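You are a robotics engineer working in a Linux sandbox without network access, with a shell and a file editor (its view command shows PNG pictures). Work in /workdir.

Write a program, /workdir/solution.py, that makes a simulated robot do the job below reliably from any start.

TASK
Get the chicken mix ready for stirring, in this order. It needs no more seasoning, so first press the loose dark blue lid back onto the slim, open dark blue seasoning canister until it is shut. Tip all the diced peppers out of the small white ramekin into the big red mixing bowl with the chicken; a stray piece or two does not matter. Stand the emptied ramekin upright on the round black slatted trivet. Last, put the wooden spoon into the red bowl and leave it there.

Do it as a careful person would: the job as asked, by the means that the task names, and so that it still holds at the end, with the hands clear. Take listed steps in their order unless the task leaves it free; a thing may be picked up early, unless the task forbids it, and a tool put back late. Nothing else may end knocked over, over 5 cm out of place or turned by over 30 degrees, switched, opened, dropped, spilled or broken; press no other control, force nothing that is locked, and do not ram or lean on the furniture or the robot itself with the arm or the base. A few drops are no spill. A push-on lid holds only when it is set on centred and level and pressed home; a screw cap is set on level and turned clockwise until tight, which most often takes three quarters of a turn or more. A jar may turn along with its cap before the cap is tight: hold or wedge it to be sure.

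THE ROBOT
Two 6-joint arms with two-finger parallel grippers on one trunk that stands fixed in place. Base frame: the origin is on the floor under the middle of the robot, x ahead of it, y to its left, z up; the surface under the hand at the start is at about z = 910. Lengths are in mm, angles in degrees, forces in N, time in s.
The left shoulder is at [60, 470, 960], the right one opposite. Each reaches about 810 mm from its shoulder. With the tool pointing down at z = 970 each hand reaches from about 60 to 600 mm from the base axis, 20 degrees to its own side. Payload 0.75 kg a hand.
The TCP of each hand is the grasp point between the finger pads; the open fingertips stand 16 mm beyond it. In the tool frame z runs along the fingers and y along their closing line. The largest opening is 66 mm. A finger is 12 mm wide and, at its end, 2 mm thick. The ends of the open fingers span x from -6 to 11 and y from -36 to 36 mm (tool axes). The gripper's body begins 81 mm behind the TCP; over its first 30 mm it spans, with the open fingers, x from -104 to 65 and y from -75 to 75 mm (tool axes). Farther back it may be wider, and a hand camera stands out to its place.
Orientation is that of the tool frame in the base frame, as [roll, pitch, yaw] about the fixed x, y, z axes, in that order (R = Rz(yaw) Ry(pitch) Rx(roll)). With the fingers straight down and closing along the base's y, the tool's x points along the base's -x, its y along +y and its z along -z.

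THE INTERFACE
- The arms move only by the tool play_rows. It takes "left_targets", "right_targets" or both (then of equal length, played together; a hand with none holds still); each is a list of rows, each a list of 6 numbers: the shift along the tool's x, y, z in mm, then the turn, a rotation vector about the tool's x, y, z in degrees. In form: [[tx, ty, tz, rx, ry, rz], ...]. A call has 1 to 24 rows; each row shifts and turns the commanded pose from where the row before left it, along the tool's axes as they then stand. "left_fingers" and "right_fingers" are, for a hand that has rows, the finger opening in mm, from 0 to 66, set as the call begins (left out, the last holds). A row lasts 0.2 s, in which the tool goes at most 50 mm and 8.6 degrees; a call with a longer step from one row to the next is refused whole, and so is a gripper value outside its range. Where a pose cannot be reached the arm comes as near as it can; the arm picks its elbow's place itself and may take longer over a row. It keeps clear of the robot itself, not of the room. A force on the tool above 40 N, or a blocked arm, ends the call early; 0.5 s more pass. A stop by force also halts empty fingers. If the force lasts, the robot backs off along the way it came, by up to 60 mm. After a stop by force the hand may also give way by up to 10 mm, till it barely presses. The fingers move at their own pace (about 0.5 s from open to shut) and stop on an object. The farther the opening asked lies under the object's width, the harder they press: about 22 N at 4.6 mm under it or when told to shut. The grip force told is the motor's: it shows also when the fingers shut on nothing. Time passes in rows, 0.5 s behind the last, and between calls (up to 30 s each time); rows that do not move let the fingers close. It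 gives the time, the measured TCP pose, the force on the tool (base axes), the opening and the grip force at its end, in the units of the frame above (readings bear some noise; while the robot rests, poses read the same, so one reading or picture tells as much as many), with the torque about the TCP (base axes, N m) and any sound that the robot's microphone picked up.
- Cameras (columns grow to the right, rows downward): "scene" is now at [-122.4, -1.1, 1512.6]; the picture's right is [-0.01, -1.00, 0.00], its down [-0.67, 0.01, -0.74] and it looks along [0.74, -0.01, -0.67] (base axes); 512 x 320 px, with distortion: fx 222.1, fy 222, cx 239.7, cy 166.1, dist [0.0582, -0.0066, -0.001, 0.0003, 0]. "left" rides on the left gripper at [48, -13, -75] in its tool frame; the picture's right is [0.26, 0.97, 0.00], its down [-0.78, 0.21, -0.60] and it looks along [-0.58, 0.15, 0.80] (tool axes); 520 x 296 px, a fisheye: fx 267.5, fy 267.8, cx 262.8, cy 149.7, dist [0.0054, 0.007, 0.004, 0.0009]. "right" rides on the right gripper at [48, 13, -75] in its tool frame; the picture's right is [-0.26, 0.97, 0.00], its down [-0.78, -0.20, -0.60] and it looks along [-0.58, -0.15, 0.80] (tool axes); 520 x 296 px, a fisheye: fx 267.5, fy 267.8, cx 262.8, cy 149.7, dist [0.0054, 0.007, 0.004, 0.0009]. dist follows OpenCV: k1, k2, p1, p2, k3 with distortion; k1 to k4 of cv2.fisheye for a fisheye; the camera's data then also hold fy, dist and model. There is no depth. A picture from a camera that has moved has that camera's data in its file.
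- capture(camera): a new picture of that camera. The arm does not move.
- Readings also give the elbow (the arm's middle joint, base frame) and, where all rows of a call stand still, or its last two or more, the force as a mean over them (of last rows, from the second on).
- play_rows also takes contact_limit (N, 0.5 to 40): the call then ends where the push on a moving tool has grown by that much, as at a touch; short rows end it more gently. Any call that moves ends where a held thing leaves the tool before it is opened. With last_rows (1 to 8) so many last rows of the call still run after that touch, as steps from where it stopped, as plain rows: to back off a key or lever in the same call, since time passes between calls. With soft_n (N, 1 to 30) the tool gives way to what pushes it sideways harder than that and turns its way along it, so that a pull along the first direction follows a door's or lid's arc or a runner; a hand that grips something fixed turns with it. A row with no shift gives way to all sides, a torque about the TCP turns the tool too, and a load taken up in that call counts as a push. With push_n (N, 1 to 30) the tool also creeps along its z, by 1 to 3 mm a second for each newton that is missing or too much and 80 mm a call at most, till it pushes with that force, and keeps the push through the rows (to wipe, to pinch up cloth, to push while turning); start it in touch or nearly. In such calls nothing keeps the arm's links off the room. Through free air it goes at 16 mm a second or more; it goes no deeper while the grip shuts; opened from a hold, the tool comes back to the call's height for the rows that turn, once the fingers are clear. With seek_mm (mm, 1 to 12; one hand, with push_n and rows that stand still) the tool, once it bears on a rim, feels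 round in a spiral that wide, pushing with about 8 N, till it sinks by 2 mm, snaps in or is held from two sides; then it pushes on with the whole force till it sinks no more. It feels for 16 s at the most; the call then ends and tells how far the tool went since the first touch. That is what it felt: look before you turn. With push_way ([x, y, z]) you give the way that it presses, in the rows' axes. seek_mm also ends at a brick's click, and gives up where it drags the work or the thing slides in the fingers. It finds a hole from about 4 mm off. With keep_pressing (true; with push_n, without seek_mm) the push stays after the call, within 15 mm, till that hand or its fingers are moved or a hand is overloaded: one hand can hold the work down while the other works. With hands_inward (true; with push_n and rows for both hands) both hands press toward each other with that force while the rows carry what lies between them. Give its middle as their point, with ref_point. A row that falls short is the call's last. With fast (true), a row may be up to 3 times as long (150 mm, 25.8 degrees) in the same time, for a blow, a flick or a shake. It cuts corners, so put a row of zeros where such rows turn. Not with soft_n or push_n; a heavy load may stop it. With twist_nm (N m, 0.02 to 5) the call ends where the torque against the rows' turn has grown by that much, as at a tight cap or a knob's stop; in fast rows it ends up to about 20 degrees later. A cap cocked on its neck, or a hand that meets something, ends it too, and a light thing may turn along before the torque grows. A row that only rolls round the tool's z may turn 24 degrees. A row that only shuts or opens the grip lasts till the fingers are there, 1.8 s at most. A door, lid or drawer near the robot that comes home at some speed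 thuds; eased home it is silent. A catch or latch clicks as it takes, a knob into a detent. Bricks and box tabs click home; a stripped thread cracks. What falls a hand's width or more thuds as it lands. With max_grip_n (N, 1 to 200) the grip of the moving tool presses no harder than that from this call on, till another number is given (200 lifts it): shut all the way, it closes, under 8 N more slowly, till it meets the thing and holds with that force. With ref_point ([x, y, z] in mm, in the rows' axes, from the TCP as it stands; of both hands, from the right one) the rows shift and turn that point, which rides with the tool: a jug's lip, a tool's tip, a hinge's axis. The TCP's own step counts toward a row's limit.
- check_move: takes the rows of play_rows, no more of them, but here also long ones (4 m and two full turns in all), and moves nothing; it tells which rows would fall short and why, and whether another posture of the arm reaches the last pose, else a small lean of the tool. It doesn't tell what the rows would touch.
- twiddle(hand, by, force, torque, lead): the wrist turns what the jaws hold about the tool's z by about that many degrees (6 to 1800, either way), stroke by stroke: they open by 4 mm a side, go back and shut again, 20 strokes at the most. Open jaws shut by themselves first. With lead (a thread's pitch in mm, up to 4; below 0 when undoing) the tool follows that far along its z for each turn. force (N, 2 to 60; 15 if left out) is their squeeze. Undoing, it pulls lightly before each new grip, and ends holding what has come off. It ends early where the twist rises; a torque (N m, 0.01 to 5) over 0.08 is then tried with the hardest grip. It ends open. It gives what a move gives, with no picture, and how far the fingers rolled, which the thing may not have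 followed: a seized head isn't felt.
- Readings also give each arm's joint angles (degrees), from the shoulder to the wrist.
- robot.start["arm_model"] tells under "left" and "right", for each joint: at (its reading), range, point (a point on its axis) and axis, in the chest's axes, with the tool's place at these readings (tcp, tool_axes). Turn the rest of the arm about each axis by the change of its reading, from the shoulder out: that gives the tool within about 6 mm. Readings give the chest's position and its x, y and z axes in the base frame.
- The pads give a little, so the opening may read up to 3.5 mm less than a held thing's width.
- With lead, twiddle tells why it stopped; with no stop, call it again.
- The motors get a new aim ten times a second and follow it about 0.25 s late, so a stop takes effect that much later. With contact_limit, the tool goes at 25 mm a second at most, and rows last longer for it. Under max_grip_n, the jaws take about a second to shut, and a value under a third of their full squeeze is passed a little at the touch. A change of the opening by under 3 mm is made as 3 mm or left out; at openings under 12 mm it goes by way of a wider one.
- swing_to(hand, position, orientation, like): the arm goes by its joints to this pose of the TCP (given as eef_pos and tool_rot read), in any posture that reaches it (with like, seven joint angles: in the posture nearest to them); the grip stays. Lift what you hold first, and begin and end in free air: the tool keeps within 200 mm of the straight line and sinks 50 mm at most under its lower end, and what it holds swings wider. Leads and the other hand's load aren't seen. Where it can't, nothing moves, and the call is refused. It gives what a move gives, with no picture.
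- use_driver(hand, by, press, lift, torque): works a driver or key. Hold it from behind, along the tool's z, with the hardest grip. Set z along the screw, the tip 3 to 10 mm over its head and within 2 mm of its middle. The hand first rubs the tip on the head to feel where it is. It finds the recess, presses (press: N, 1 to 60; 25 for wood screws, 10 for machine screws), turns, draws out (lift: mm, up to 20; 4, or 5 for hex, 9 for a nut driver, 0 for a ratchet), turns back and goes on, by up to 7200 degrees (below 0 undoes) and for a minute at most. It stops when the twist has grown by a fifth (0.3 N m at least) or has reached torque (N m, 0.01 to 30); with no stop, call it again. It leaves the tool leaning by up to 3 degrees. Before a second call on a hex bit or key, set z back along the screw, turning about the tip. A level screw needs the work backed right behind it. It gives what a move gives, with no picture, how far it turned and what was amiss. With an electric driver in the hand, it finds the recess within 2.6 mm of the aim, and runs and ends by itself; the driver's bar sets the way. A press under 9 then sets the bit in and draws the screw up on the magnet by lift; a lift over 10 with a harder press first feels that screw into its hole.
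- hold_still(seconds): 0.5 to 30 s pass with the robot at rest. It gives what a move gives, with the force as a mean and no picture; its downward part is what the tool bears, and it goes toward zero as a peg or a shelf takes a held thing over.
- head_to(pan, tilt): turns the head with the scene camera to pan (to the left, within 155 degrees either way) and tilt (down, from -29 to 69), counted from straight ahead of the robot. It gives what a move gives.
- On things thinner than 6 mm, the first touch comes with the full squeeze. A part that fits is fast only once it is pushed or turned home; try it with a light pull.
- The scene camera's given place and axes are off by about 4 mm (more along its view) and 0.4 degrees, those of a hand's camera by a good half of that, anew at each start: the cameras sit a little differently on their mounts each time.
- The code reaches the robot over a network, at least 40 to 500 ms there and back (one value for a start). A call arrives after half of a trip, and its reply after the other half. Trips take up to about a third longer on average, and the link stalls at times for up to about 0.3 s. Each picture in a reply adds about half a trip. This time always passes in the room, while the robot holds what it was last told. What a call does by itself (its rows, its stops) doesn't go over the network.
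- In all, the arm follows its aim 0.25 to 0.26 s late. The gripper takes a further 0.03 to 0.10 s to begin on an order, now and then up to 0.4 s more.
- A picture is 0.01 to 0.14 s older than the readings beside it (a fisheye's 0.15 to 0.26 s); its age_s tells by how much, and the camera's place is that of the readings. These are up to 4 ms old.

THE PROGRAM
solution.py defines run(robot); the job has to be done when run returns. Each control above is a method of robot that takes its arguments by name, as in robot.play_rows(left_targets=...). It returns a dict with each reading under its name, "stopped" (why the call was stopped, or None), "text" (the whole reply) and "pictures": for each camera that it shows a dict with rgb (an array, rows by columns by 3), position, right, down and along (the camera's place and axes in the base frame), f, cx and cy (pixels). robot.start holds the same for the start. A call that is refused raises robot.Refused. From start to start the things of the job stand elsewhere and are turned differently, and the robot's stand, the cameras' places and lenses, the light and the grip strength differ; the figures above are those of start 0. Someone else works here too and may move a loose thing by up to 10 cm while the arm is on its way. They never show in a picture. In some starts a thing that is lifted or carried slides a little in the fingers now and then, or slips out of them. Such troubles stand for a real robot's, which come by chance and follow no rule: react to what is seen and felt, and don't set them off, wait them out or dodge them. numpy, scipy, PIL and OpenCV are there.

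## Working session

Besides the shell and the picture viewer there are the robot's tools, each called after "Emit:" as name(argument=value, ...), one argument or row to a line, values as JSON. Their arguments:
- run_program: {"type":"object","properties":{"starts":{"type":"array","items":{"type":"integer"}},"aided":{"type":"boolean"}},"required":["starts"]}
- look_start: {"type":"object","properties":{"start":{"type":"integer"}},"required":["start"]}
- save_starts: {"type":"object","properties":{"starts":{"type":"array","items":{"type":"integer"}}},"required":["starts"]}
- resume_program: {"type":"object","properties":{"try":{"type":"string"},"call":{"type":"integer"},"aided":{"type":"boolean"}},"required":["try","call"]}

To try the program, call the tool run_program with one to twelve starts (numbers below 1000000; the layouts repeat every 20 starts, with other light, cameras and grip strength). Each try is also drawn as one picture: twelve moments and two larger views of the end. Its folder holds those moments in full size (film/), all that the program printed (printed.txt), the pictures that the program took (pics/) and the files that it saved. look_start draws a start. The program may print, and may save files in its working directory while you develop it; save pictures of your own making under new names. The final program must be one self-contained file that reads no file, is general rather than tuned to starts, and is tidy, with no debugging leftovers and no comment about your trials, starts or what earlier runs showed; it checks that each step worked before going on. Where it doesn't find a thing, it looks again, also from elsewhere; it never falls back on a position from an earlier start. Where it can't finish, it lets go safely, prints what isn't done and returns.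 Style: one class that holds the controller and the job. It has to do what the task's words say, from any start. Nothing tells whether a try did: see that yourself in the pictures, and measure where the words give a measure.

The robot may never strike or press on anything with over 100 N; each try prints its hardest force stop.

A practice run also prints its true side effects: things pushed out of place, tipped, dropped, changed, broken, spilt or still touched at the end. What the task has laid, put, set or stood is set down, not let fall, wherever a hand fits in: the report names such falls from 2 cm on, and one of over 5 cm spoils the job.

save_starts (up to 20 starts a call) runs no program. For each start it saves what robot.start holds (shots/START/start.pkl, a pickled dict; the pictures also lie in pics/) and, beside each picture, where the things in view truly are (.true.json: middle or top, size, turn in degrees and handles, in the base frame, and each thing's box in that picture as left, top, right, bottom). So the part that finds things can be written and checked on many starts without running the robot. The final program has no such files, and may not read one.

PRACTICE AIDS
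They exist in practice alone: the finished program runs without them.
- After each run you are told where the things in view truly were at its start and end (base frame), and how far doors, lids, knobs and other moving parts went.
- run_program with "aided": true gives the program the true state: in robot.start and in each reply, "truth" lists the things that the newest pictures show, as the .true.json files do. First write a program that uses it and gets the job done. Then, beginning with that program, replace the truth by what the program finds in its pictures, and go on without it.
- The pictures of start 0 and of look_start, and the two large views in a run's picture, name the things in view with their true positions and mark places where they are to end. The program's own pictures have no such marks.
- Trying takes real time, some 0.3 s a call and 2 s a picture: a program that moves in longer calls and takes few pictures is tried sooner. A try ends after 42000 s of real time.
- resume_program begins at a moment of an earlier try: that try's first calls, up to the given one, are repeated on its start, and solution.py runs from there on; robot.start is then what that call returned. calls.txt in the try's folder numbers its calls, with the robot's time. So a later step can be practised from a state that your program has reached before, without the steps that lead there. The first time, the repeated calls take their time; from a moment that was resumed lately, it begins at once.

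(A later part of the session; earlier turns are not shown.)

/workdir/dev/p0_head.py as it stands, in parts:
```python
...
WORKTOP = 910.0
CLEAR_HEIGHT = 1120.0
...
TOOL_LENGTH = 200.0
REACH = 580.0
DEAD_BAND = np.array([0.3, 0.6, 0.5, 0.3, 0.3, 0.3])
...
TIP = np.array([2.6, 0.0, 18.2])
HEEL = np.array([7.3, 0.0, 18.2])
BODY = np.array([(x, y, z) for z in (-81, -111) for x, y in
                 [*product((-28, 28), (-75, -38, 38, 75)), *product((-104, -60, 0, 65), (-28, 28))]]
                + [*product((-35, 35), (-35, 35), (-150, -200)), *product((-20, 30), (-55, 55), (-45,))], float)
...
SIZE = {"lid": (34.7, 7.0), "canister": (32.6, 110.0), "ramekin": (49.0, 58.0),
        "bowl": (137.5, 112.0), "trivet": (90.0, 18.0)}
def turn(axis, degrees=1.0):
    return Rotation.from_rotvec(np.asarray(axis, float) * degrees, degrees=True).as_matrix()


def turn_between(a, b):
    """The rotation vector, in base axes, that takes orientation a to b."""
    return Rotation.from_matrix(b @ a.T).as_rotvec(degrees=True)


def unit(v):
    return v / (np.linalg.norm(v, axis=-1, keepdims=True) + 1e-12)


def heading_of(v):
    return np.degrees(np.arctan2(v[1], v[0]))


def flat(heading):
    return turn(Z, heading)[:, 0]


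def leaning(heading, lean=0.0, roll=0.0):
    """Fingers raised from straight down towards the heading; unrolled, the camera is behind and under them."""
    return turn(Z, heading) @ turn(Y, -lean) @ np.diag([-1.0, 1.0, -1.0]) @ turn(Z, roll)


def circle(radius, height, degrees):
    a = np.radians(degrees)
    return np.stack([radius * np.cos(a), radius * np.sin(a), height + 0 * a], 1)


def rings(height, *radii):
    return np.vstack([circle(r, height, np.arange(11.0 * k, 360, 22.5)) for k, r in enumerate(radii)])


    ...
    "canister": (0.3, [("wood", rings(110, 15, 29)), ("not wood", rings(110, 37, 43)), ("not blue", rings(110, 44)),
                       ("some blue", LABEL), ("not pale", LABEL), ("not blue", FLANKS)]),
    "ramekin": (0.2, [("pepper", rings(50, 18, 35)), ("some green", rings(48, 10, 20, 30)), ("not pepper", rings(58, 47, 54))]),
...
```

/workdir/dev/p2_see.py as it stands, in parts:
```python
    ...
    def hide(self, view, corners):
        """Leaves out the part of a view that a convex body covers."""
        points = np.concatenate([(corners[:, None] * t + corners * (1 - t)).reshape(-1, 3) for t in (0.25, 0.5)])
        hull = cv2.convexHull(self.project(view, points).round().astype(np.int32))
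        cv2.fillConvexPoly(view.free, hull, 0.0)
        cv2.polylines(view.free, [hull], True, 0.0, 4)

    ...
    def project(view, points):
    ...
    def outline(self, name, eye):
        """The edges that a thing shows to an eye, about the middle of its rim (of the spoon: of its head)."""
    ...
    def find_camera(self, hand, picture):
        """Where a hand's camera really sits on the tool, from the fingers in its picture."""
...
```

```bash
cd /workdir/dev; sed -i 's/("some blue", LABEL), ("not pale", LABEL), /("some blue", LABEL), ("not pale", LABEL), ("not red", LABEL), /' p0_head.py
cat > p1_arm.py <<'EOF'
class Cook:
    """Moves the arms, finds the things and does the job. A step that goes wrong raises RuntimeError."""

    def __init__(self, robot):
        self.robot = robot
        self.now = dict(robot.start)
        self.at = {}
        self.arm = {hand: self.read_arm(hand) for hand in ("left", "right")}

    # ---------------------------------------------------------------- the arms

    def read_arm(self, hand):
        """An arm's geometry and state. 'aim' is its commanded pose, 'skew' the tool's true turn from its reading."""
        model = self.robot.start["arm_model"][hand]
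        chest = np.array(self.now["chest position"])
        used = [j for j, (low, high) in enumerate(model["range"]) if high > low]
        points = np.array(model["point"])[used] + chest
        return SimpleNamespace(
            used=used, at=np.array(model["at"])[used], limits=np.array(model["range"])[used],
            points=points, axes=unit(np.array(model["axis"])[used]), shoulder=points[1],
            tcp=np.array(model["tcp"]) + chest, tool=Rotation.from_matrix(np.array(model["tool_axes"]).T).as_matrix(),
            home=self.reading(hand), aim=self.reading(hand), skew=np.eye(3), load=None,
            camera=self.find_camera(hand, self.robot.start["pictures"][hand]))

    def reading(self, hand):
        rot = Rotation.from_euler("xyz", self.now[hand + "_tool_rot"], degrees=True).as_matrix()
        return np.array(self.now[hand + "_eef_pos"], float), rot

    def pose(self, hand):
        pos, rot = self.reading(hand)
        return pos, rot @ self.arm[hand].skew

    def joints(self, hand):
        return np.array(self.now[hand + "_joint angles"], float)[self.arm[hand].used]

    def forward(self, hand, q):
        """The tool's place, axes and Jacobian at these joint angles."""
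        arm = self.arm[hand]
        steps = Rotation.from_rotvec(arm.axes * (q - arm.at)[:, None], degrees=True).as_matrix()
        rot, shift, axes, points = np.eye(3), np.zeros(3), [], []
        for step, axis, point in zip(steps, arm.axes, arm.points):
            axes.append(rot @ axis)
            points.append(rot @ point + shift)
            shift = shift + rot @ (point - step @ point)
            rot = rot @ step
        pos, axes = rot @ arm.tcp + shift, np.array(axes)
        return pos, rot @ arm.tool, np.vstack([np.radians(np.cross(axes, pos - points)).T, axes.T])

    def inverse(self, hand, pos, rot, q):
        """The joint angles for a pose that are reached by going on from q."""
        for _ in range(40):
            p, r, jacobian = self.forward(hand, q)
            miss = np.r_[pos - p, turn_between(r, rot)]
            step = np.linalg.solve(jacobian.T @ jacobian + 1e-4 * np.eye(6), jacobian.T @ miss)
            q = q + step * min(1.0, 15.0 / (np.abs(step).max() + 1e-9))
            if np.abs(step).max() < 2e-3:
                break
        return q

    def postures(self, hand, pos, rot):
        """The joint angles for a pose, with the wrist bent one way and the other."""
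        q = self.inverse(hand, pos, rot, np.array([heading_of(self.wrist(hand, pos, rot)), 0, 110, 0, 45, 0.0]))
        both = [q, q * (1, 1, 1, 1, -1, 1) + (0, 0, 0, 180, 0, 180)]
        return sorted(((q + 180) % 360 - 180 for q in both), key=lambda q: -q[4])

    def wrist(self, hand, pos, rot):
        return pos - TOOL_LENGTH * rot[:, 2] - self.arm[hand].shoulder

    def bearing(self, hand, pos):
        return heading_of(pos - self.arm[hand].shoulder)

    def clearance(self, pos, rot):
        """The least gap between the hand's body and the worktop or the things on it."""
        points = pos + BODY @ rot.T
        gaps = points[:, 2] - WORKTOP
        for name, (radius, height) in SIZE.items():
            if name != "lid" and name in self.at:
                beside = np.linalg.norm((points - self.at[name])[:, :2], axis=1) - radius
                gaps = np.minimum(gaps, np.maximum(beside, points[:, 2] - WORKTOP - height))
        return gaps.min()

    def choose(self, hand, options, start=None):
        """The best of the options (cost, choice, poses) whose poses the arm can take in turn.

        Gives the choice and the joint angles at its first pose; with 'start' they follow on from those."""
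        ranked = []
        for cost, choice, poses in options:
            spans = [np.linalg.norm(self.wrist(hand, *pose)) for pose in poses]
            gap = min(self.clearance(*pose) for pose in poses)
            if gap > 3 and 170 < min(spans) and max(spans) < REACH + 20:
                strain = max(max(spans) - REACH + 10, 0) + max(220 - min(spans), 0) + 2 * max(20 - gap, 0)
                ranked.append((cost + strain, choice, poses))
        low, high = (self.arm[hand].limits + (6, -6)).T
        for _, choice, poses in sorted(ranked, key=lambda option: option[0]):
            for q in self.postures(hand, *poses[0]) if start is None else [start]:
                path = [q]
                for pose in poses:
                    path.append(self.inverse(hand, *pose, path[-1]))
                if all((low < p).all() and (p < high).all() and p[4] * np.sign(q[4]) > 15 for p in path[1:]):
                    return choice, path[1]
        raise RuntimeError("the %s hand has no way to get there" % hand)

    # ---------------------------------------------------------------- moves

    def call(self, name, **args):
        try:
            reply = getattr(self.robot, name)(**args)
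        except self.robot.Refused as refusal:
            raise RuntimeError("%s was refused: %s" % (name, refusal)) from refusal
        self.now.update(reply)
        return reply

    def play(self, hand, aims, fingers=None, step=30.0, swing=6.0, rest=0, **options):
        """Leads the commanded pose through the aims. Tells whether a contact_limit ended the move."""
        arm, rows = self.arm[hand], []
        pos, rot = arm.aim
        for to_pos, to_rot in aims:
            spin = rot.T @ turn_between(rot, to_rot)
            count = int(max(1, np.ceil(np.linalg.norm(to_pos - pos) / step), np.ceil(np.linalg.norm(spin) / swing)))
            for _ in range(count):
                rows.append(np.r_[rot.T @ (to_pos - pos) / count, spin / count].tolist())
                rot = rot @ turn(spin / count)
            pos = to_pos
        rows += [[0.0] * 6] * rest
        if fingers is not None:
            options[hand + "_fingers"] = float(fingers)
        for first in range(0, len(rows), 24):
            stopped = self.call("play_rows", **{hand + "_targets": rows[first:first + 24]}, **options)["stopped"]
            if stopped:
                arm.aim = self.reading(hand)
                if "contact_limit" in options and "left the tool" not in stopped:
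                    return True
                raise RuntimeError(stopped)
        arm.aim = (pos, rot)
        return False

    def move(self, hand, *poses, **options):
        return self.play(hand, [(pos, rot @ self.arm[hand].skew.T) for pos, rot in poses], **options)

    def grip(self, hand, opening):
        self.play(hand, [], fingers=opening, rest=4)

    def settle(self, hand, pos, rot, within=0.8, tries=3):
        """Brings the tool to a pose by leading each joint that lags through its dead band."""
        rot = rot @ self.arm[hand].skew.T
        goal = self.inverse(hand, pos, rot, self.joints(hand))
        lever = np.linalg.norm(self.forward(hand, goal)[2][:3], axis=0) + 0.8
        last = np.full(6, np.inf)
        for _ in range(tries):
            p, r = self.reading(hand)
            if np.linalg.norm(p - pos) < within and np.linalg.norm(turn_between(r, rot)) < 0.7:
                break
            q = self.inverse(hand, p, r, goal)
            lead = self.inverse(hand, *self.arm[hand].aim, goal) - q
            way = np.sign(goal - q)
            stuck = (np.abs(q - last) < 0.03) & (lead * way > 0)
            push = np.maximum(lead * way, 0.55 * DEAD_BAND) + 0.15 * DEAD_BAND * stuck
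            lagging = np.abs(goal - q) * lever > 0.45 * within
            push = np.where(lagging, way * np.minimum(push, 1.7 * DEAD_BAND), 0.5 * lead)
            last = q
            self.play(hand, [self.forward(hand, goal + push)[:2]])
        return np.linalg.norm(self.reading(hand)[0] - pos)

    def above(self, hand, pos, rot, height=CLEAR_HEIGHT):
        """The pose raised to a height, and drawn in towards the shoulder if the arm is too short for that."""
        pos = np.array([pos[0], pos[1], max(pos[2], height)])
        wrist = self.wrist(hand, pos, rot)
        too_far = np.hypot(*wrist[:2]) - np.sqrt((REACH + 10) ** 2 - wrist[2] ** 2)
        return pos - max(too_far, 0.0) * unit(wrist * (1, 1, 0)), rot

    def rise(self, hand, height=CLEAR_HEIGHT, **options):
        pos, rot = self.pose(hand)
        self.move(hand, *(self.above(hand, pos, rot, z) for z in np.linspace(pos[2], height, 4)[1:]), **options)

    def travel(self, hand, pos, rot, q, fingers=None):
        """Takes the empty hand over everything to a pose, in the posture of the joint angles q."""
        arm = self.arm[hand]
        if self.pose(hand)[0][2] < CLEAR_HEIGHT - 15:
            self.rise(hand)
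        high = self.above(hand, pos, rot @ arm.skew.T)
        like = np.zeros(7)
        like[arm.used] = self.inverse(hand, *high, q)
        angles = Rotation.from_matrix(high[1]).as_euler("xyz", degrees=True)
        stopped = self.call("swing_to", hand=hand, position=high[0].tolist(), orientation=angles.tolist(), like=like.tolist())["stopped"]
        arm.aim = self.reading(hand) if stopped else high
        if stopped:
            raise RuntimeError(stopped)
        self.move(hand, (pos, rot), fingers=fingers)

    def park(self, hand):
        arm = self.arm[hand]
        if np.linalg.norm(self.pose(hand)[0] - arm.home[0]) > 30:
            self.travel(hand, *arm.home, arm.at, fingers=66)

EOF
cat > p3_job.py <<'EOF'
    # ---------------------------------------------------------------- finding things

    def survey(self, *names):
        """Finds things with the head's camera, turning the head and clearing the hands away if need be."""
        missing = list(names)
        for head in (None, (0, 45), (-30, 50), (30, 50), (0, 62), (0, 40)):
            if head:
                for hand in self.arm:
                    if not self.arm[hand].load:
                        self.park(hand)
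                self.call("head_to", pan=head[0], tilt=head[1])
            view = self.look("scene")
            for name in tuple(missing):
                found = self.spot(view, name, self.at[name] * (1, 1, 0) + WORKTOP * Z, 150) if name in self.at else None
                found = found or self.spot(view, name, np.array([300.0, 0.0, WORKTOP]), 700)
                if found:
                    self.note(name, found)
                    missing.remove(name)
            if not missing:
                return
        raise RuntimeError("can't see the " + " or the ".join(missing))

    def note(self, name, found):
        self.at[name] = found.pos
        if name == "spoon":
            self.spoon_axes = found.rot

    def sight(self, hand, name, search=0.0, view=None):
        """Measures a thing with a hand's camera, searching that far about its last place; gives how far it was off.

        The things stand level, so a lean in the picture is the tool's own skew, and is corrected."""
        view = view or self.look(hand)
        start = SimpleNamespace(pos=self.at[name], rot=self.spoon_axes if name == "spoon" else np.eye(3))
        if search:
            start = self.spot(view, name, start.pos, search)
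            if not start:
                raise RuntimeError("the %s is not where it was" % name)
        rim = (10.0 if name == "spoon" else SIZE[name][1]) * Z
        tilt, yaw = (3.0 if search else 1.5), (5.0 if name == "spoon" else 0.01)
        found = max((self.fit(view, lambda eye: self.outline(name, eye), start.pos + rim, start.rot, [10, 10, 10, tilt, tilt, yaw], reaches)
                     for reaches in ((20, 12, 6, 3, 2), (10, 5, 3, 2))), key=lambda fit: fit.match)
        if found.match < 0.5:
            raise RuntimeError("the %s can't be made out" % name)
        pos, rot = self.pose(hand)
        level = turn(np.degrees(np.cross(found.rot[:, 2], Z))) if name != "spoon" else np.eye(3)
        self.arm[hand].skew = self.arm[hand].skew @ rot.T @ level @ rot
        found.pos = pos + level @ (found.pos - pos) - rim
        off = np.linalg.norm(found.pos - self.at[name])
        self.note(name, found)
        return off

    def hand_for(self, name):
        return "left" if self.at[name][1] > 0 else "right"

    def take_up(self, hand, name, axes=np.eye(3), rim=None):
        """Notes how a thing sits in the hand that has just shut on it."""
        pos, rot = self.pose(hand)
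        rim = self.at[name] + SIZE[name][1] * Z if rim is None else rim
        self.arm[hand].load = SimpleNamespace(name=name, pos=rot.T @ (rim - pos), rot=rot.T @ axes, taken_at=(pos, rot))

    def check_load(self, hand, spread=3.0):
        """Looks how the held thing sits in the fingers now."""
        load, view = self.arm[hand].load, self.look(hand)
        pos, rot = self.pose(hand)
        found = max((self.fit(view, lambda eye: self.outline(load.name, eye), pos + rot @ load.pos, rot @ load.rot,
                              [spread] * 5 + [spread if load.name == "spoon" else 0.01], reaches)
                     for reaches in ((20, 12, 6, 3, 2), (8, 4, 3, 2))), key=lambda fit: fit.match)
        if not self.holds(hand):
            raise RuntimeError("the %s has slipped" % load.name)
        if found.match > 0.5:
            load.pos, load.rot = rot.T @ (found.pos - pos), rot.T @ found.rot
        return view

    def holds(self, hand):
        return bool(self.arm[hand].load) and self.now[hand + "_width"] > 1.0 and self.now[hand + "_finger_force"] > 3.0

    def let_go(self, hand, opening):
        self.arm[hand].load = None
        self.grip(hand, opening)
        if self.now[hand + "_finger_force"] > 2.0:
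            # The gripper leaves out very small changes, so the opening is asked for again from farther in.
            self.grip(hand, self.now[hand + "_width"] - 3.5)
            self.grip(hand, opening)

    # ---------------------------------------------------------------- the lid
    # The lid is wider than the jaws open. They take it by a chord, leaning so that their edges reach towards its middle.

    @staticmethod
    def lid_pose(centre, heading, ahead, up, aside=0.0):
        """The pose that has the fingertips so far ahead of, above and beside a point."""
        rot = leaning(heading, 41.0)
        return centre + turn(Z, heading) @ (ahead, aside, up) - rot @ HEEL, rot

    def lid_heading(self, hand, centre, stations):
        options = []
        for offset in range(-100, 101, 10):
            heading = self.bearing(hand, centre) + offset
            poses = [self.lid_pose(centre, heading, *station) for station in stations]
            options.append((0.2 * abs(offset + 20), heading, poses))
        return self.choose(hand, options)

    def shut_canister(self):
        self.survey("canister", "lid", "bowl")
        hand = self.hand_for("lid")
        self.gauge_canister(hand)
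        self.take_lid(hand)
        self.set_lid(hand)
        self.press_lid(hand)

    def gauge_canister(self, hand):
        """The held lid will hide the canister, so it is measured first, from where the hand will set the lid on.

        It is also measured from the side; that view stays open and will tell whether it has been moved."""
        side = (-30, 35, 100 if hand == "right" else -100)
        rim = self.at["canister"] + 110 * Z
        heading, q = self.lid_heading(hand, rim, [(-70, 45), (15, 0), side])
        self.travel(hand, *self.lid_pose(rim, heading, -70, 45), q, fingers=66)
        self.sight(hand, "canister", 130)
        self.move(hand, self.lid_pose(self.at["canister"] + 110 * Z, heading, *side))
        side_pose = self.pose(hand)
        self.sight(hand, "canister", 40)
        from_side = self.at["canister"]
        self.move(hand, self.lid_pose(self.at["canister"] + 110 * Z, heading, 0, 22))
        self.sight(hand, "canister", 40)
        self.settle(hand, *self.lid_pose(self.at["canister"] + 110 * Z, heading, 5, 10), 1.5)
        self.sight(hand, "canister")
        self.gauge = SimpleNamespace(heading=heading, skew=self.arm[hand].skew, side_pose=side_pose,
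                                     from_side=from_side, place=self.at["canister"])

    def take_lid(self, hand):
        heading, q = self.lid_heading(hand, self.at["lid"], [(-50, 55), (22, 0), (7, 0)])
        self.travel(hand, *self.lid_pose(self.at["lid"], heading, -50, 55), q, fingers=66)
        self.sight(hand, "lid", 130)
        self.move(hand, self.lid_pose(self.at["lid"], heading, 0, 24))
        self.sight(hand, "lid", 40)
        self.settle(hand, *self.lid_pose(self.at["lid"], heading, 21, 12), 1.5)
        self.sight(hand, "lid")
        for ahead, up in ((21, 2.0), (13, 0.7), (7, 0.7)):
            self.settle(hand, *self.lid_pose(self.at["lid"], heading, ahead, up))
        self.grip(hand, 62.5)
        pos, rot = self.pose(hand)
        self.take_up(hand, "lid", rim=pos + rot @ HEEL - 15 * flat(heading) + 7 * Z)
        if not self.holds(hand) or self.now[hand + "_width"] < 64.0:
            self.let_go(hand, 66)
            raise RuntimeError("the lid is not deep enough in the fingers")

    def set_lid(self, hand):
        arm, gauge = self.arm[hand], self.gauge
        arm.skew = gauge.skew
        self.rise(hand, gauge.side_pose[0][2], step=15)
        self.move(hand, gauge.side_pose, step=15, swing=3)
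        view = self.check_load(hand)
        pos, rot = self.pose(hand)
        self.hide(view, pos + (arm.load.pos + np.vstack([rings(0, 36), rings(-7, 36)]) @ arm.load.rot.T) @ rot.T)
        self.at["canister"] = gauge.from_side
        self.sight(hand, "canister", 130, view)
        moved = self.at["canister"] - gauge.from_side
        self.at["canister"] = gauge.place + (moved if np.linalg.norm(moved) > 6 else 0)
        arm.skew, rot = gauge.skew, leaning(gauge.heading, 41.0)

        def lid_at(up):
            return self.at["canister"] + (117 + up) * Z - rot @ arm.load.pos, rot

        self.move(hand, lid_at(22), step=15)
        self.check_load(hand)
        for up, within in ((10, 1.0), (4, 0.5), (0, 0.5), (-2, 0.6), (-3.5, 0.8)):
            self.settle(hand, *lid_at(up), within, 4)
        self.check_load(hand)
        self.let_go(hand, 66)
        self.move(hand, (lid_at(25)[0] + 4 * flat(gauge.heading), rot), step=8)

    def press_lid(self, hand):
        top = self.at["lid"] = self.at["canister"] + 106.5 * Z
        heading = self.bearing(hand, top)

        def tips_at(lean, back, up):
            rot = leaning(heading, lean)
            return self.at["lid"] + (7 + up) * Z - back * flat(heading) - rot @ TIP, rot

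        lean, _ = self.choose(hand, [(lean, lean, [tips_at(lean, 25, 25), tips_at(lean, 0, 0)]) for lean in range(0, 45, 5)], self.joints(hand))
        self.move(hand, tips_at(lean, 25, 30))
        self.sight(hand, "lid", 30)
        self.move(hand, tips_at(lean, 0, 16), fingers=0, rest=2)
        self.settle(hand, *tips_at(lean, 0, 5), 1.2)
        snapped = False
        for force in (18, 30):
            self.move(hand, tips_at(lean, 0, -40), step=2.0, contact_limit=force)
            snapped = snapped or "snap" in self.now["text"]
        self.move(hand, tips_at(lean, 0, 20), step=10)
        self.move(hand, tips_at(lean, 25, 30), fingers=66, rest=1)
        self.sight(hand, "lid")
        if not snapped:
            raise RuntimeError("the lid has not snapped home")

    # ---------------------------------------------------------------- the job

    def run(self):
        self.shut_canister()


EOF
cat > p9_run.py <<'EOF'
def run(robot):
    Cook(robot).run()
EOF
cat > dbg.py <<'EOF'

import pickle, builtins, os, traceback
np.set_printoptions(precision=1, suppress=True, linewidth=220)
_print = builtins.print
def log(*a):
    with open('log.txt', 'a') as f: _print(*a, file=f)
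def print(*a): _print(*a); log('PRINT', *a)
def rv(R): return Rotation.from_matrix(R).as_rotvec(degrees=True)
TN = {'lid': 'canister lid', 'canister': 'seasoning canister', 'ramekin': 'ramekin', 'bowl': 'mixing bowl', 'trivet': 'trivet', 'spoon': 'wooden spoon'}
class Dbg(Cook):
    n = 0; calls = 0
    def __init__(s, robot):
        s.truth = {}; s.views = []; s.fits = []; s.tnote(robot.start)
        super().__init__(robot); s.fits = []
    def tnote(s, r):
        for t in r.get('truth') or []:
            if isinstance(t, dict) and 'name' in t: s.truth[t['name']] = t
    def T(s, n):
        t = s.truth.get(TN[n])
        if not t: return np.full(3, np.nan)
        c = np.array(t['centre'], float)
        if n == 'spoon': return c + 108.5 * flat(t['yaw']) - 12 * Z
        return c - SIZE[n][1] / 2 * Z
    def tt(s, n):
        t = s.truth.get(TN[n]); return '%s %s tilt %s yaw %s' % (n, t['centre'], t['tilt'], t['yaw']) if t else ''
    def call(s, name, **a):
        r = super().call(name, **a); s.tnote(r); s.calls += 1
        if r['stopped']: log('   STOP', s.calls, name, r['stopped'][:110])
        extra = [l for l in r['text'].split('\n') if not l.startswith(('t:', 'left', 'right', 'chest', 'head ', 'taken', 'truth', 'stop'))]
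        if extra: log('   TEXT', s.calls, extra)
        return r
    def view_of(s, picture, pos, rot):
        v = Cook.view_of(picture, pos, rot); v.raw = picture['rgb']; return v
    def look(s, c):
        v = super().look(c); s.views.append((c, v, {k: x for k, x in s.now.items() if k not in ('pictures', 'text', 'truth')}, {h: (a.skew, a.load and dict(vars(a.load))) for h, a in s.arm.items()}, dict(s.truth), dict(s.at))); s.fits = []; return v
    def fit(s, view, outline, *a, **k):
        f = super().fit(view, outline, *a, **k)
        pts = np.vstack([p for _, p, _ in outline(f.rot.T @ (view.pos - f.pos))])
        s.fits.append((f.match, s.project(view, f.pos + pts @ f.rot.T), f.pos.copy(), f.rot)); return f
    def spot(s, view, name, near, reach):
        f = super().spot(view, name, near, reach); s.score = f.score if f else 0; return f
    def show(s, tag):
        v = s.views[-1][1]; im = cv2.resize(v.raw[:, :, ::-1], None, fx=2, fy=2, interpolation=cv2.INTER_CUBIC)
        if s.fits:
            for a in max(s.fits, key=lambda f: f[0])[1]:
                if np.abs(a).max() < 2000: cv2.circle(im, tuple(int(round(k * 2 + .5)) for k in a), 1, (0, 255, 0), -1)
        cv2.imwrite('d%02d_%s.jpg' % (len(s.views) - 1, tag), im)
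    def st(s, h, tag=''):
        p, R = s.pose(h)
        log('%-12s c%d t=%.0f' % (tag, s.calls, s.now['t']), 'pos', p, 'lead', s.arm[h].aim[0] - p, 'F', np.array(s.now[h + '_ft_force']), 'w', s.now[h + '_width'], 'g', s.now[h + '_finger_force'], 'q', s.joints(h).round().astype(int))
    def survey(s, *names):
        super().survey(*names); log('survey c%d' % s.calls, *['%s %s %s' % (n, s.at[n][:2], (s.at[n] - s.T(n))[:2]) for n in names])
    def sight(s, hand, name, search=0., view=None, **k):
        s.score = 0; s.fits = []
        try:
            off = super().sight(hand, name, search, view, **k); return off
        finally:
            s.show(name); log(' sight v%d' % (len(s.views) - 1), name, s.at[name], 'err', s.at[name] - s.T(name), 'skew', rv(s.arm[hand].skew), 'score %.2f' % s.score, 'match', *['%.2f' % f[0] for f in s.fits])
    def check_load(s, hand, *a, **k):
        l = s.arm[hand].load
        try: return super().check_load(hand, *a, **k)
        finally:
            s.show('held'); p, R = s.pose(hand)
            log(' load v%d' % (len(s.views) - 1), l.name, l.pos, 'tilt', (R @ l.rot)[:2, 2] * 57.3, 'at', p + R @ l.pos, 'w', s.now[hand + '_width'], 'g', s.now[hand + '_finger_force'], 'match', *['%.2f' % f[0] for f in s.fits], '| true', s.tt(l.name), s.T('canister') if l.name == 'lid' else '')
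    def choose(s, hand, *a, **k):
        c, q = super().choose(hand, *a, **k); log(' choose', c if not isinstance(c, tuple) else [x for x in c if np.ndim(x) == 0], q.round()); return c, q
    def travel(s, hand, *a, **k):
        super().travel(hand, *a, **k); s.st(hand, ' travel')
    def grip(s, hand, o):
        super().grip(hand, o); s.st(hand, ' grip %.0f' % o)
    def play(s, hand, *a, **k):
        r = super().play(hand, *a, **k)
        if 'contact_limit' in k: s.st(hand, ' touch %s' % r)
        return r
    def save(s):
        for c, v, *_ in s.views: v.rgb = None; v.shades = {}; v.free = v.free.astype(np.uint8)
        pickle.dump((s.robot.start, s.views), open('views.pkl', 'wb'))
def run(robot):
    j = EXP(robot)
    try: j.run()
    except Exception: log(traceback.format_exc()[-700:])
    log('END t=%.0f calls %d' % (j.now['t'], j.calls), *[j.tt(n) for n in TN]); j.save()
EXP = Dbg
EOF
cat > mk.sh <<'EOF'
#!/bin/sh
# mk.sh [dbg [experiment]] : builds ../solution.py
cd /workdir/dev
if [ -z "$1" ]; then cat p0_head.py p1_arm.py p2_see.py p3_job.py p9_run.py > ../solution.py
else cat p0_head.py p1_arm.py p2_see.py p3_job.py dbg.py $2 > ../solution.py; fi
python3 -m py_compile ../solution.py && rm -rf ../__pycache__
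EOF
chmod +x mk.sh; ./mk.sh dbg
```

```text
(no output)
```

Emit:
run_program(
  starts=[0,15],
  aided=true,
)

```text
start 0: the program ran to its end; ended at 41 s after 33 calls; force stops 0; side effects: seasoning can/cap is still touched; picture: runs/014_start0/film.png
truly, at the start (base frame, mm): seasoning canister middle [400.0, -280.0, 965.0], turned -90.0 degrees; ramekin middle [360.0, 190.0, 939.0], turned -90.0 degrees; mixing bowl middle [400.0, -50.0, 966.0], turned -90.0 degrees; trivet middle [340.0, 360.0, 919.0], turned -90.0 degrees; wooden spoon middle [537.0, -345.0, 922.0], turned -89.0 degrees; canister lid middle [340.0, -380.0, 914.0], turned -90.0 degrees; spoon rest middle [537.0, -335.0, 917.0], turned -89.0 degrees; top worktop unit drawer middle [458.0, 370.0, 780.0], slid to 0.0 (shut 0.0, open 475.0)
truly, at the end (base frame, mm): seasoning canister middle [400.0, -280.0, 965.0], turned -90.0 degrees; ramekin middle [360.0, 190.0, 939.0], turned -90.0 degrees; mixing bowl middle [400.0, -50.0, 966.0], turned -90.0 degrees; trivet middle [340.0, 360.0, 919.0], turned -90.0 degrees; wooden spoon middle [537.0, -345.0, 922.0], turned -89.0 degrees; canister lid middle [333.0, -194.0, 1047.0], turned -70.0 degrees; spoon rest middle [537.0, -335.0, 917.0], turned -89.0 degrees; cheese bowl middle [600.0, 110.0, 946.0], turned -90.0 degrees; top worktop unit drawer middle [458.0, 370.0, 780.0], slid to 0.0 (shut 0.0, open 475.0)
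truly, parts that move: top worktop unit drawer slides from 0 (shut) to 475 (open) mm: 0 at the start, 0 to 0 on the way, 0 at the end; right pan cupboard door turns from 0 (shut) to 108 (open) degrees: 0 at the start, 0 to 0 on the way, 0 at the end

start 15: the program ran to its end; ended at 58 s after 59 calls; force stops 0; side effects: seasoning can is still touched; seasoning can/cap is still touched; picture: runs/014_start15/film.png
truly, at the start (base frame, mm): seasoning canister middle [500.0, -180.0, 965.0], turned -90.0 degrees; ramekin middle [460.0, 290.0, 939.0], turned -90.0 degrees; mixing bowl middle [500.0, 50.0, 966.0], turned -90.0 degrees; trivet middle [440.0, 460.0, 919.0], turned -90.0 degrees; wooden spoon middle [637.0, -245.0, 922.0], turned -89.0 degrees; canister lid middle [440.0, -280.0, 914.0], turned -90.0 degrees
truly, at the end (base frame, mm): seasoning canister middle [501.0, -186.0, 965.0], turned -92.0 degrees; ramekin middle [460.0, 290.0, 939.0], turned -90.0 degrees; mixing bowl middle [500.0, 50.0, 966.0], turned -90.0 degrees; trivet middle [440.0, 460.0, 919.0], turned -90.0 degrees; wooden spoon middle [637.0, -245.0, 922.0], turned -89.0 degrees; canister lid middle [504.0, -197.0, 1024.0], turned -86.0 degrees; spoon rest middle [637.0, -235.0, 917.0], turned -89.0 degrees
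truly, parts that move: right pan cupboard door turns from 0 (shut) to 108 (open) degrees: 0 at the start, 0 to 0 on the way, 0 at the end
```

```bash
cd /workdir; for d in runs/012_*; do echo == $d; cut -c1-250 $d/log.txt; done
```

```text
== runs/012_*cut: 'runs/012_*/log.txt': No such file or directory
```

```bash
cd /workdir; ls -dt runs/* | head; cat dev/mk.sh; cat dev/p0_head.py dev/p1_arm.py
```

```text
runs/014_start15
runs/014_start0
runs/011_start0
runs/010_start0
runs/010_start6
runs/009_start0
runs/008_start0
runs/007_start3
runs/007_start0
runs/007_start6
#!/bin/sh
# mk.sh [dbg [experiment]] : builds ../solution.py
cd /workdir/dev
if [ -z "$1" ]; then cat p0_head.py p1_arm.py p2_see.py p3_job.py p9_run.py > ../solution.py
else cat p0_head.py p1_arm.py p2_see.py p3_job.py dbg.py $2 > ../solution.py; fi
python3 -m py_compile ../solution.py && rm -rf ../__pycache__
"""Gets the chicken mix ready for stirring: lid on the canister, peppers into the bowl,
ramekin onto the trivet, spoon into the bowl. Lengths are in mm, angles in degrees."""
from itertools import product
from types import SimpleNamespace

import cv2
import numpy as np
from scipy.ndimage import gaussian_filter1d, map_coordinates
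from scipy.spatial.transform import Rotation

X, Y, Z = np.eye(3)
WORKTOP = 910.0
CLEAR_HEIGHT = 1120.0

# The arm: its reach from shoulder to wrist, and how far a command must lead each joint to move it.
TOOL_LENGTH = 200.0
REACH = 580.0
DEAD_BAND = np.array([0.3, 0.6, 0.5, 0.3, 0.3, 0.3])

# The hand, in tool axes: the middle of the fingertips, their corner on the camera's side, and its body.
TIP = np.array([2.6, 0.0, 18.2])
HEEL = np.array([7.3, 0.0, 18.2])
BODY = np.array([(x, y, z) for z in (-81, -111) for x, y in
                 [*product((-28, 28), (-75, -38, 38, 75)), *product((-104, -60, 0, 65), (-28, 28))]]
                + [*product((-35, 35), (-35, 35), (-150, -200)), *product((-20, 30), (-55, 55), (-45,))], float)

# Radius and height of the round things.
SIZE = {"lid": (34.7, 7.0), "canister": (32.6, 110.0), "ramekin": (49.0, 58.0),
        "bowl": (137.5, 112.0), "trivet": (90.0, 18.0)}


def turn(axis, degrees=1.0):
    return Rotation.from_rotvec(np.asarray(axis, float) * degrees, degrees=True).as_matrix()


def turn_between(a, b):
    """The rotation vector, in base axes, that takes orientation a to b."""
    return Rotation.from_matrix(b @ a.T).as_rotvec(degrees=True)


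def unit(v):
    return v / (np.linalg.norm(v, axis=-1, keepdims=True) + 1e-12)


def heading_of(v):
    return np.degrees(np.arctan2(v[1], v[0]))


def flat(heading):
    return turn(Z, heading)[:, 0]


def leaning(heading, lean=0.0, roll=0.0):
    """Fingers raised from straight down towards the heading; unrolled, the camera is behind and under them."""
    return turn(Z, heading) @ turn(Y, -lean) @ np.diag([-1.0, 1.0, -1.0]) @ turn(Z, roll)


def circle(radius, height, degrees):
    a = np.radians(degrees)
    return np.stack([radius * np.cos(a), radius * np.sin(a), height + 0 * a], 1)


def rings(height, *radii):
    return np.vstack([circle(r, height, np.arange(11.0 * k, 360, 22.5)) for k, r in enumerate(radii)])


def ramp(value, low, high):
    return np.clip((value - low) / (high - low), 0.0, 1.0)


# How each thing looks: colours that are expected, or not, at points about its foot, and the least score
# that counts as found. Round things have x towards the camera; the spoon's handle runs from its head along -x.
HANDLE = np.outer(np.linspace(-55, -250, 16), X)
LABEL = np.array([*product((28,), (-16, 0, 16), range(10, 100, 12))], float)
FLANKS = np.array([*product((0,), (-48, -40, 40, 48), range(15, 90, 12))], float)
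LOOKS = {
    "lid": (0.6, [("blue", rings(7, 15, 31)), ("not blue", rings(3, 39, 46)), ("not dark", rings(0, 48, 56))]),
    "canister": (0.3, [("wood", rings(110, 15, 29)), ("not wood", rings(110, 37, 43)), ("not blue", rings(110, 44)),
                       ("some blue", LABEL), ("not pale", LABEL), ("not red", LABEL), ("not blue", FLANKS)]),
    "ramekin": (0.2, [("pepper", rings(50, 18, 35)), ("some green", rings(48, 10, 20, 30)), ("not pepper", rings(58, 47, 54))]),
    "bowl": (0.35, [("red", rings(112, 128, 134)), ("not red", rings(112, 142, 152))]),
    "trivet": (0.65, [("dark", rings(18, 30, 60, 85)), ("not dark", rings(14, 98, 108))]),
    "spoon": (0.2, [("wood", rings(15, 8, 19)), ("not wood", rings(15, 48, 58)), ("wood", rings(15, 20) * (1.8, 1, 1)),
                    ("wood", HANDLE + 10 * Z), ("not wood", np.vstack([HANDLE + (0, side, 10) for side in (-14, 14)]))]),
}


class Cook:
    """Moves the arms, finds the things and does the job. A step that goes wrong raises RuntimeError."""

    def __init__(self, robot):
        self.robot = robot
        self.now = dict(robot.start)
        self.at = {}
        self.arm = {hand: self.read_arm(hand) for hand in ("left", "right")}

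    # ---------------------------------------------------------------- the arms

    def read_arm(self, hand):
        """An arm's geometry and state. 'aim' is its commanded pose, 'skew' the tool's true turn from its reading."""
        model = self.robot.start["arm_model"][hand]
        chest = np.array(self.now["chest position"])
        used = [j for j, (low, high) in enumerate(model["range"]) if high > low]
        points = np.array(model["point"])[used] + chest
        return SimpleNamespace(
            used=used, at=np.array(model["at"])[used], limits=np.array(model["range"])[used],
            points=points, axes=unit(np.array(model["axis"])[used]), shoulder=points[1],
            tcp=np.array(model["tcp"]) + chest, tool=Rotation.from_matrix(np.array(model["tool_axes"]).T).as_matrix(),
            home=self.reading(hand), aim=self.reading(hand), skew=np.eye(3), load=None,
            camera=self.find_camera(hand, self.robot.start["pictures"][hand]))

    def reading(self, hand):
        rot = Rotation.from_euler("xyz", self.now[hand + "_tool_rot"], degrees=True).as_matrix()
        return np.array(self.now[hand + "_eef_pos"], float), rot

    def pose(self, hand):
        pos, rot = self.reading(hand)
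        return pos, rot @ self.arm[hand].skew

    def joints(self, hand):
        return np.array(self.now[hand + "_joint angles"], float)[self.arm[hand].used]

    def forward(self, hand, q):
        """The tool's place, axes and Jacobian at these joint angles."""
        arm = self.arm[hand]
        steps = Rotation.from_rotvec(arm.axes * (q - arm.at)[:, None], degrees=True).as_matrix()
        rot, shift, axes, points = np.eye(3), np.zeros(3), [], []
        for step, axis, point in zip(steps, arm.axes, arm.points):
            axes.append(rot @ axis)
            points.append(rot @ point + shift)
            shift = shift + rot @ (point - step @ point)
            rot = rot @ step
        pos, axes = rot @ arm.tcp + shift, np.array(axes)
        return pos, rot @ arm.tool, np.vstack([np.radians(np.cross(axes, pos - points)).T, axes.T])

    def inverse(self, hand, pos, rot, q):
        """The joint angles for a pose that are reached by going on from q."""
        for _ in range(40):
            p, r, jacobian = self.forward(hand, q)
            miss = np.r_[pos - p, turn_between(r, rot)]
            step = np.linalg.solve(jacobian.T @ jacobian + 1e-4 * np.eye(6), jacobian.T @ miss)
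            q = q + step * min(1.0, 15.0 / (np.abs(step).max() + 1e-9))
            if np.abs(step).max() < 2e-3:
                break
        return q

    def postures(self, hand, pos, rot):
        """The joint angles for a pose, with the wrist bent one way and the other."""
        q = self.inverse(hand, pos, rot, np.array([heading_of(self.wrist(hand, pos, rot)), 0, 110, 0, 45, 0.0]))
        both = [q, q * (1, 1, 1, 1, -1, 1) + (0, 0, 0, 180, 0, 180)]
        return sorted(((q + 180) % 360 - 180 for q in both), key=lambda q: -q[4])

    def wrist(self, hand, pos, rot):
        return pos - TOOL_LENGTH * rot[:, 2] - self.arm[hand].shoulder

    def bearing(self, hand, pos):
        return heading_of(pos - self.arm[hand].shoulder)

    def clearance(self, pos, rot):
        """The least gap between the hand's body and the worktop or the things on it."""
        points = pos + BODY @ rot.T
        gaps = points[:, 2] - WORKTOP
        for name, (radius, height) in SIZE.items():
            if name != "lid" and name in self.at:
                beside = np.linalg.norm((points - self.at[name])[:, :2], axis=1) - radius
                gaps = np.minimum(gaps, np.maximum(beside, points[:, 2] - WORKTOP - height))
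        return gaps.min()

    def choose(self, hand, options, start=None):
        """The best of the options (cost, choice, poses) whose poses the arm can take in turn.

        Gives the choice and the joint angles at its first pose; with 'start' they follow on from those."""
        ranked = []
        for cost, choice, poses in options:
            spans = [np.linalg.norm(self.wrist(hand, *pose)) for pose in poses]
            gap = min(self.clearance(*pose) for pose in poses)
            if gap > 3 and 170 < min(spans) and max(spans) < REACH + 20:
                strain = max(max(spans) - REACH + 10, 0) + max(220 - min(spans), 0) + 2 * max(20 - gap, 0)
                ranked.append((cost + strain, choice, poses))
        low, high = (self.arm[hand].limits + (6, -6)).T
        for _, choice, poses in sorted(ranked, key=lambda option: option[0]):
            for q in self.postures(hand, *poses[0]) if start is None else [start]:
                path = [q]
                for pose in poses:
                    path.append(self.inverse(hand, *pose, path[-1]))
                if all((low < p).all() and (p < high).all() and p[4] * np.sign(q[4]) > 15 for p in path[1:]):
                    return choice, path[1]
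        raise RuntimeError("the %s hand has no way to get there" % hand)

    # ---------------------------------------------------------------- moves

    def call(self, name, **args):
        try:
            reply = getattr(self.robot, name)(**args)
        except self.robot.Refused as refusal:
            raise RuntimeError("%s was refused: %s" % (name, refusal)) from refusal
        self.now.update(reply)
        return reply

    def play(self, hand, aims, fingers=None, step=30.0, swing=6.0, rest=0, **options):
        """Leads the commanded pose through the aims. Tells whether a contact_limit ended the move."""
        arm, rows = self.arm[hand], []
        pos, rot = arm.aim
        for to_pos, to_rot in aims:
            spin = rot.T @ turn_between(rot, to_rot)
            count = int(max(1, np.ceil(np.linalg.norm(to_pos - pos) / step), np.ceil(np.linalg.norm(spin) / swing)))
            for _ in range(count):
                rows.append(np.r_[rot.T @ (to_pos - pos) / count, spin / count].tolist())
                rot = rot @ turn(spin / count)
            pos = to_pos
        rows += [[0.0] * 6] * rest
        if fingers is not None:
            options[hand + "_fingers"] = float(fingers)
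        for first in range(0, len(rows), 24):
            stopped = self.call("play_rows", **{hand + "_targets": rows[first:first + 24]}, **options)["stopped"]
            if stopped:
                arm.aim = self.reading(hand)
                if "contact_limit" in options and "left the tool" not in stopped:
                    return True
                raise RuntimeError(stopped)
        arm.aim = (pos, rot)
        return False

    def move(self, hand, *poses, **options):
        return self.play(hand, [(pos, rot @ self.arm[hand].skew.T) for pos, rot in poses], **options)

    def grip(self, hand, opening):
        self.play(hand, [], fingers=opening, rest=4)

    def settle(self, hand, pos, rot, within=0.8, tries=3):
        """Brings the tool to a pose by leading each joint that lags through its dead band."""
        rot = rot @ self.arm[hand].skew.T
        goal = self.inverse(hand, pos, rot, self.joints(hand))
        lever = np.linalg.norm(self.forward(hand, goal)[2][:3], axis=0) + 0.8
        last = np.full(6, np.inf)
        for _ in range(tries):
            p, r = self.reading(hand)
            if np.linalg.norm(p - pos) < within and np.linalg.norm(turn_between(r, rot)) < 0.7:
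                break
            q = self.inverse(hand, p, r, goal)
            lead = self.inverse(hand, *self.arm[hand].aim, goal) - q
            way = np.sign(goal - q)
            stuck = (np.abs(q - last) < 0.03) & (lead * way > 0)
            push = np.maximum(lead * way, 0.55 * DEAD_BAND) + 0.15 * DEAD_BAND * stuck
            lagging = np.abs(goal - q) * lever > 0.45 * within
            push = np.where(lagging, way * np.minimum(push, 1.7 * DEAD_BAND), 0.5 * lead)
            last = q
            self.play(hand, [self.forward(hand, goal + push)[:2]])
        return np.linalg.norm(self.reading(hand)[0] - pos)

    def above(self, hand, pos, rot, height=CLEAR_HEIGHT):
        """The pose raised to a height, and drawn in towards the shoulder if the arm is too short for that."""
        pos = np.array([pos[0], pos[1], max(pos[2], height)])
        wrist = self.wrist(hand, pos, rot)
        too_far = np.hypot(*wrist[:2]) - np.sqrt((REACH + 10) ** 2 - wrist[2] ** 2)
        return pos - max(too_far, 0.0) * unit(wrist * (1, 1, 0)), rot

    def rise(self, hand, height=CLEAR_HEIGHT, **options):
        pos, rot = self.pose(hand)
        self.move(hand, *(self.above(hand, pos, rot, z) for z in np.linspace(pos[2], height, 4)[1:]), **options)

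    def travel(self, hand, pos, rot, q, fingers=None):
        """Takes the empty hand over everything to a pose, in the posture of the joint angles q."""
        arm = self.arm[hand]
        if self.pose(hand)[0][2] < CLEAR_HEIGHT - 15:
            self.rise(hand)
        high = self.above(hand, pos, rot @ arm.skew.T)
        like = np.zeros(7)
        like[arm.used] = self.inverse(hand, *high, q)
        angles = Rotation.from_matrix(high[1]).as_euler("xyz", degrees=True)
        stopped = self.call("swing_to", hand=hand, position=high[0].tolist(), orientation=angles.tolist(), like=like.tolist())["stopped"]
        arm.aim = self.reading(hand) if stopped else high
        if stopped:
            raise RuntimeError(stopped)
        self.move(hand, (pos, rot), fingers=fingers)

    def park(self, hand):
        arm = self.arm[hand]
        if np.linalg.norm(self.pose(hand)[0] - arm.home[0]) > 30:
            self.travel(hand, *arm.home, arm.at, fingers=66)
```

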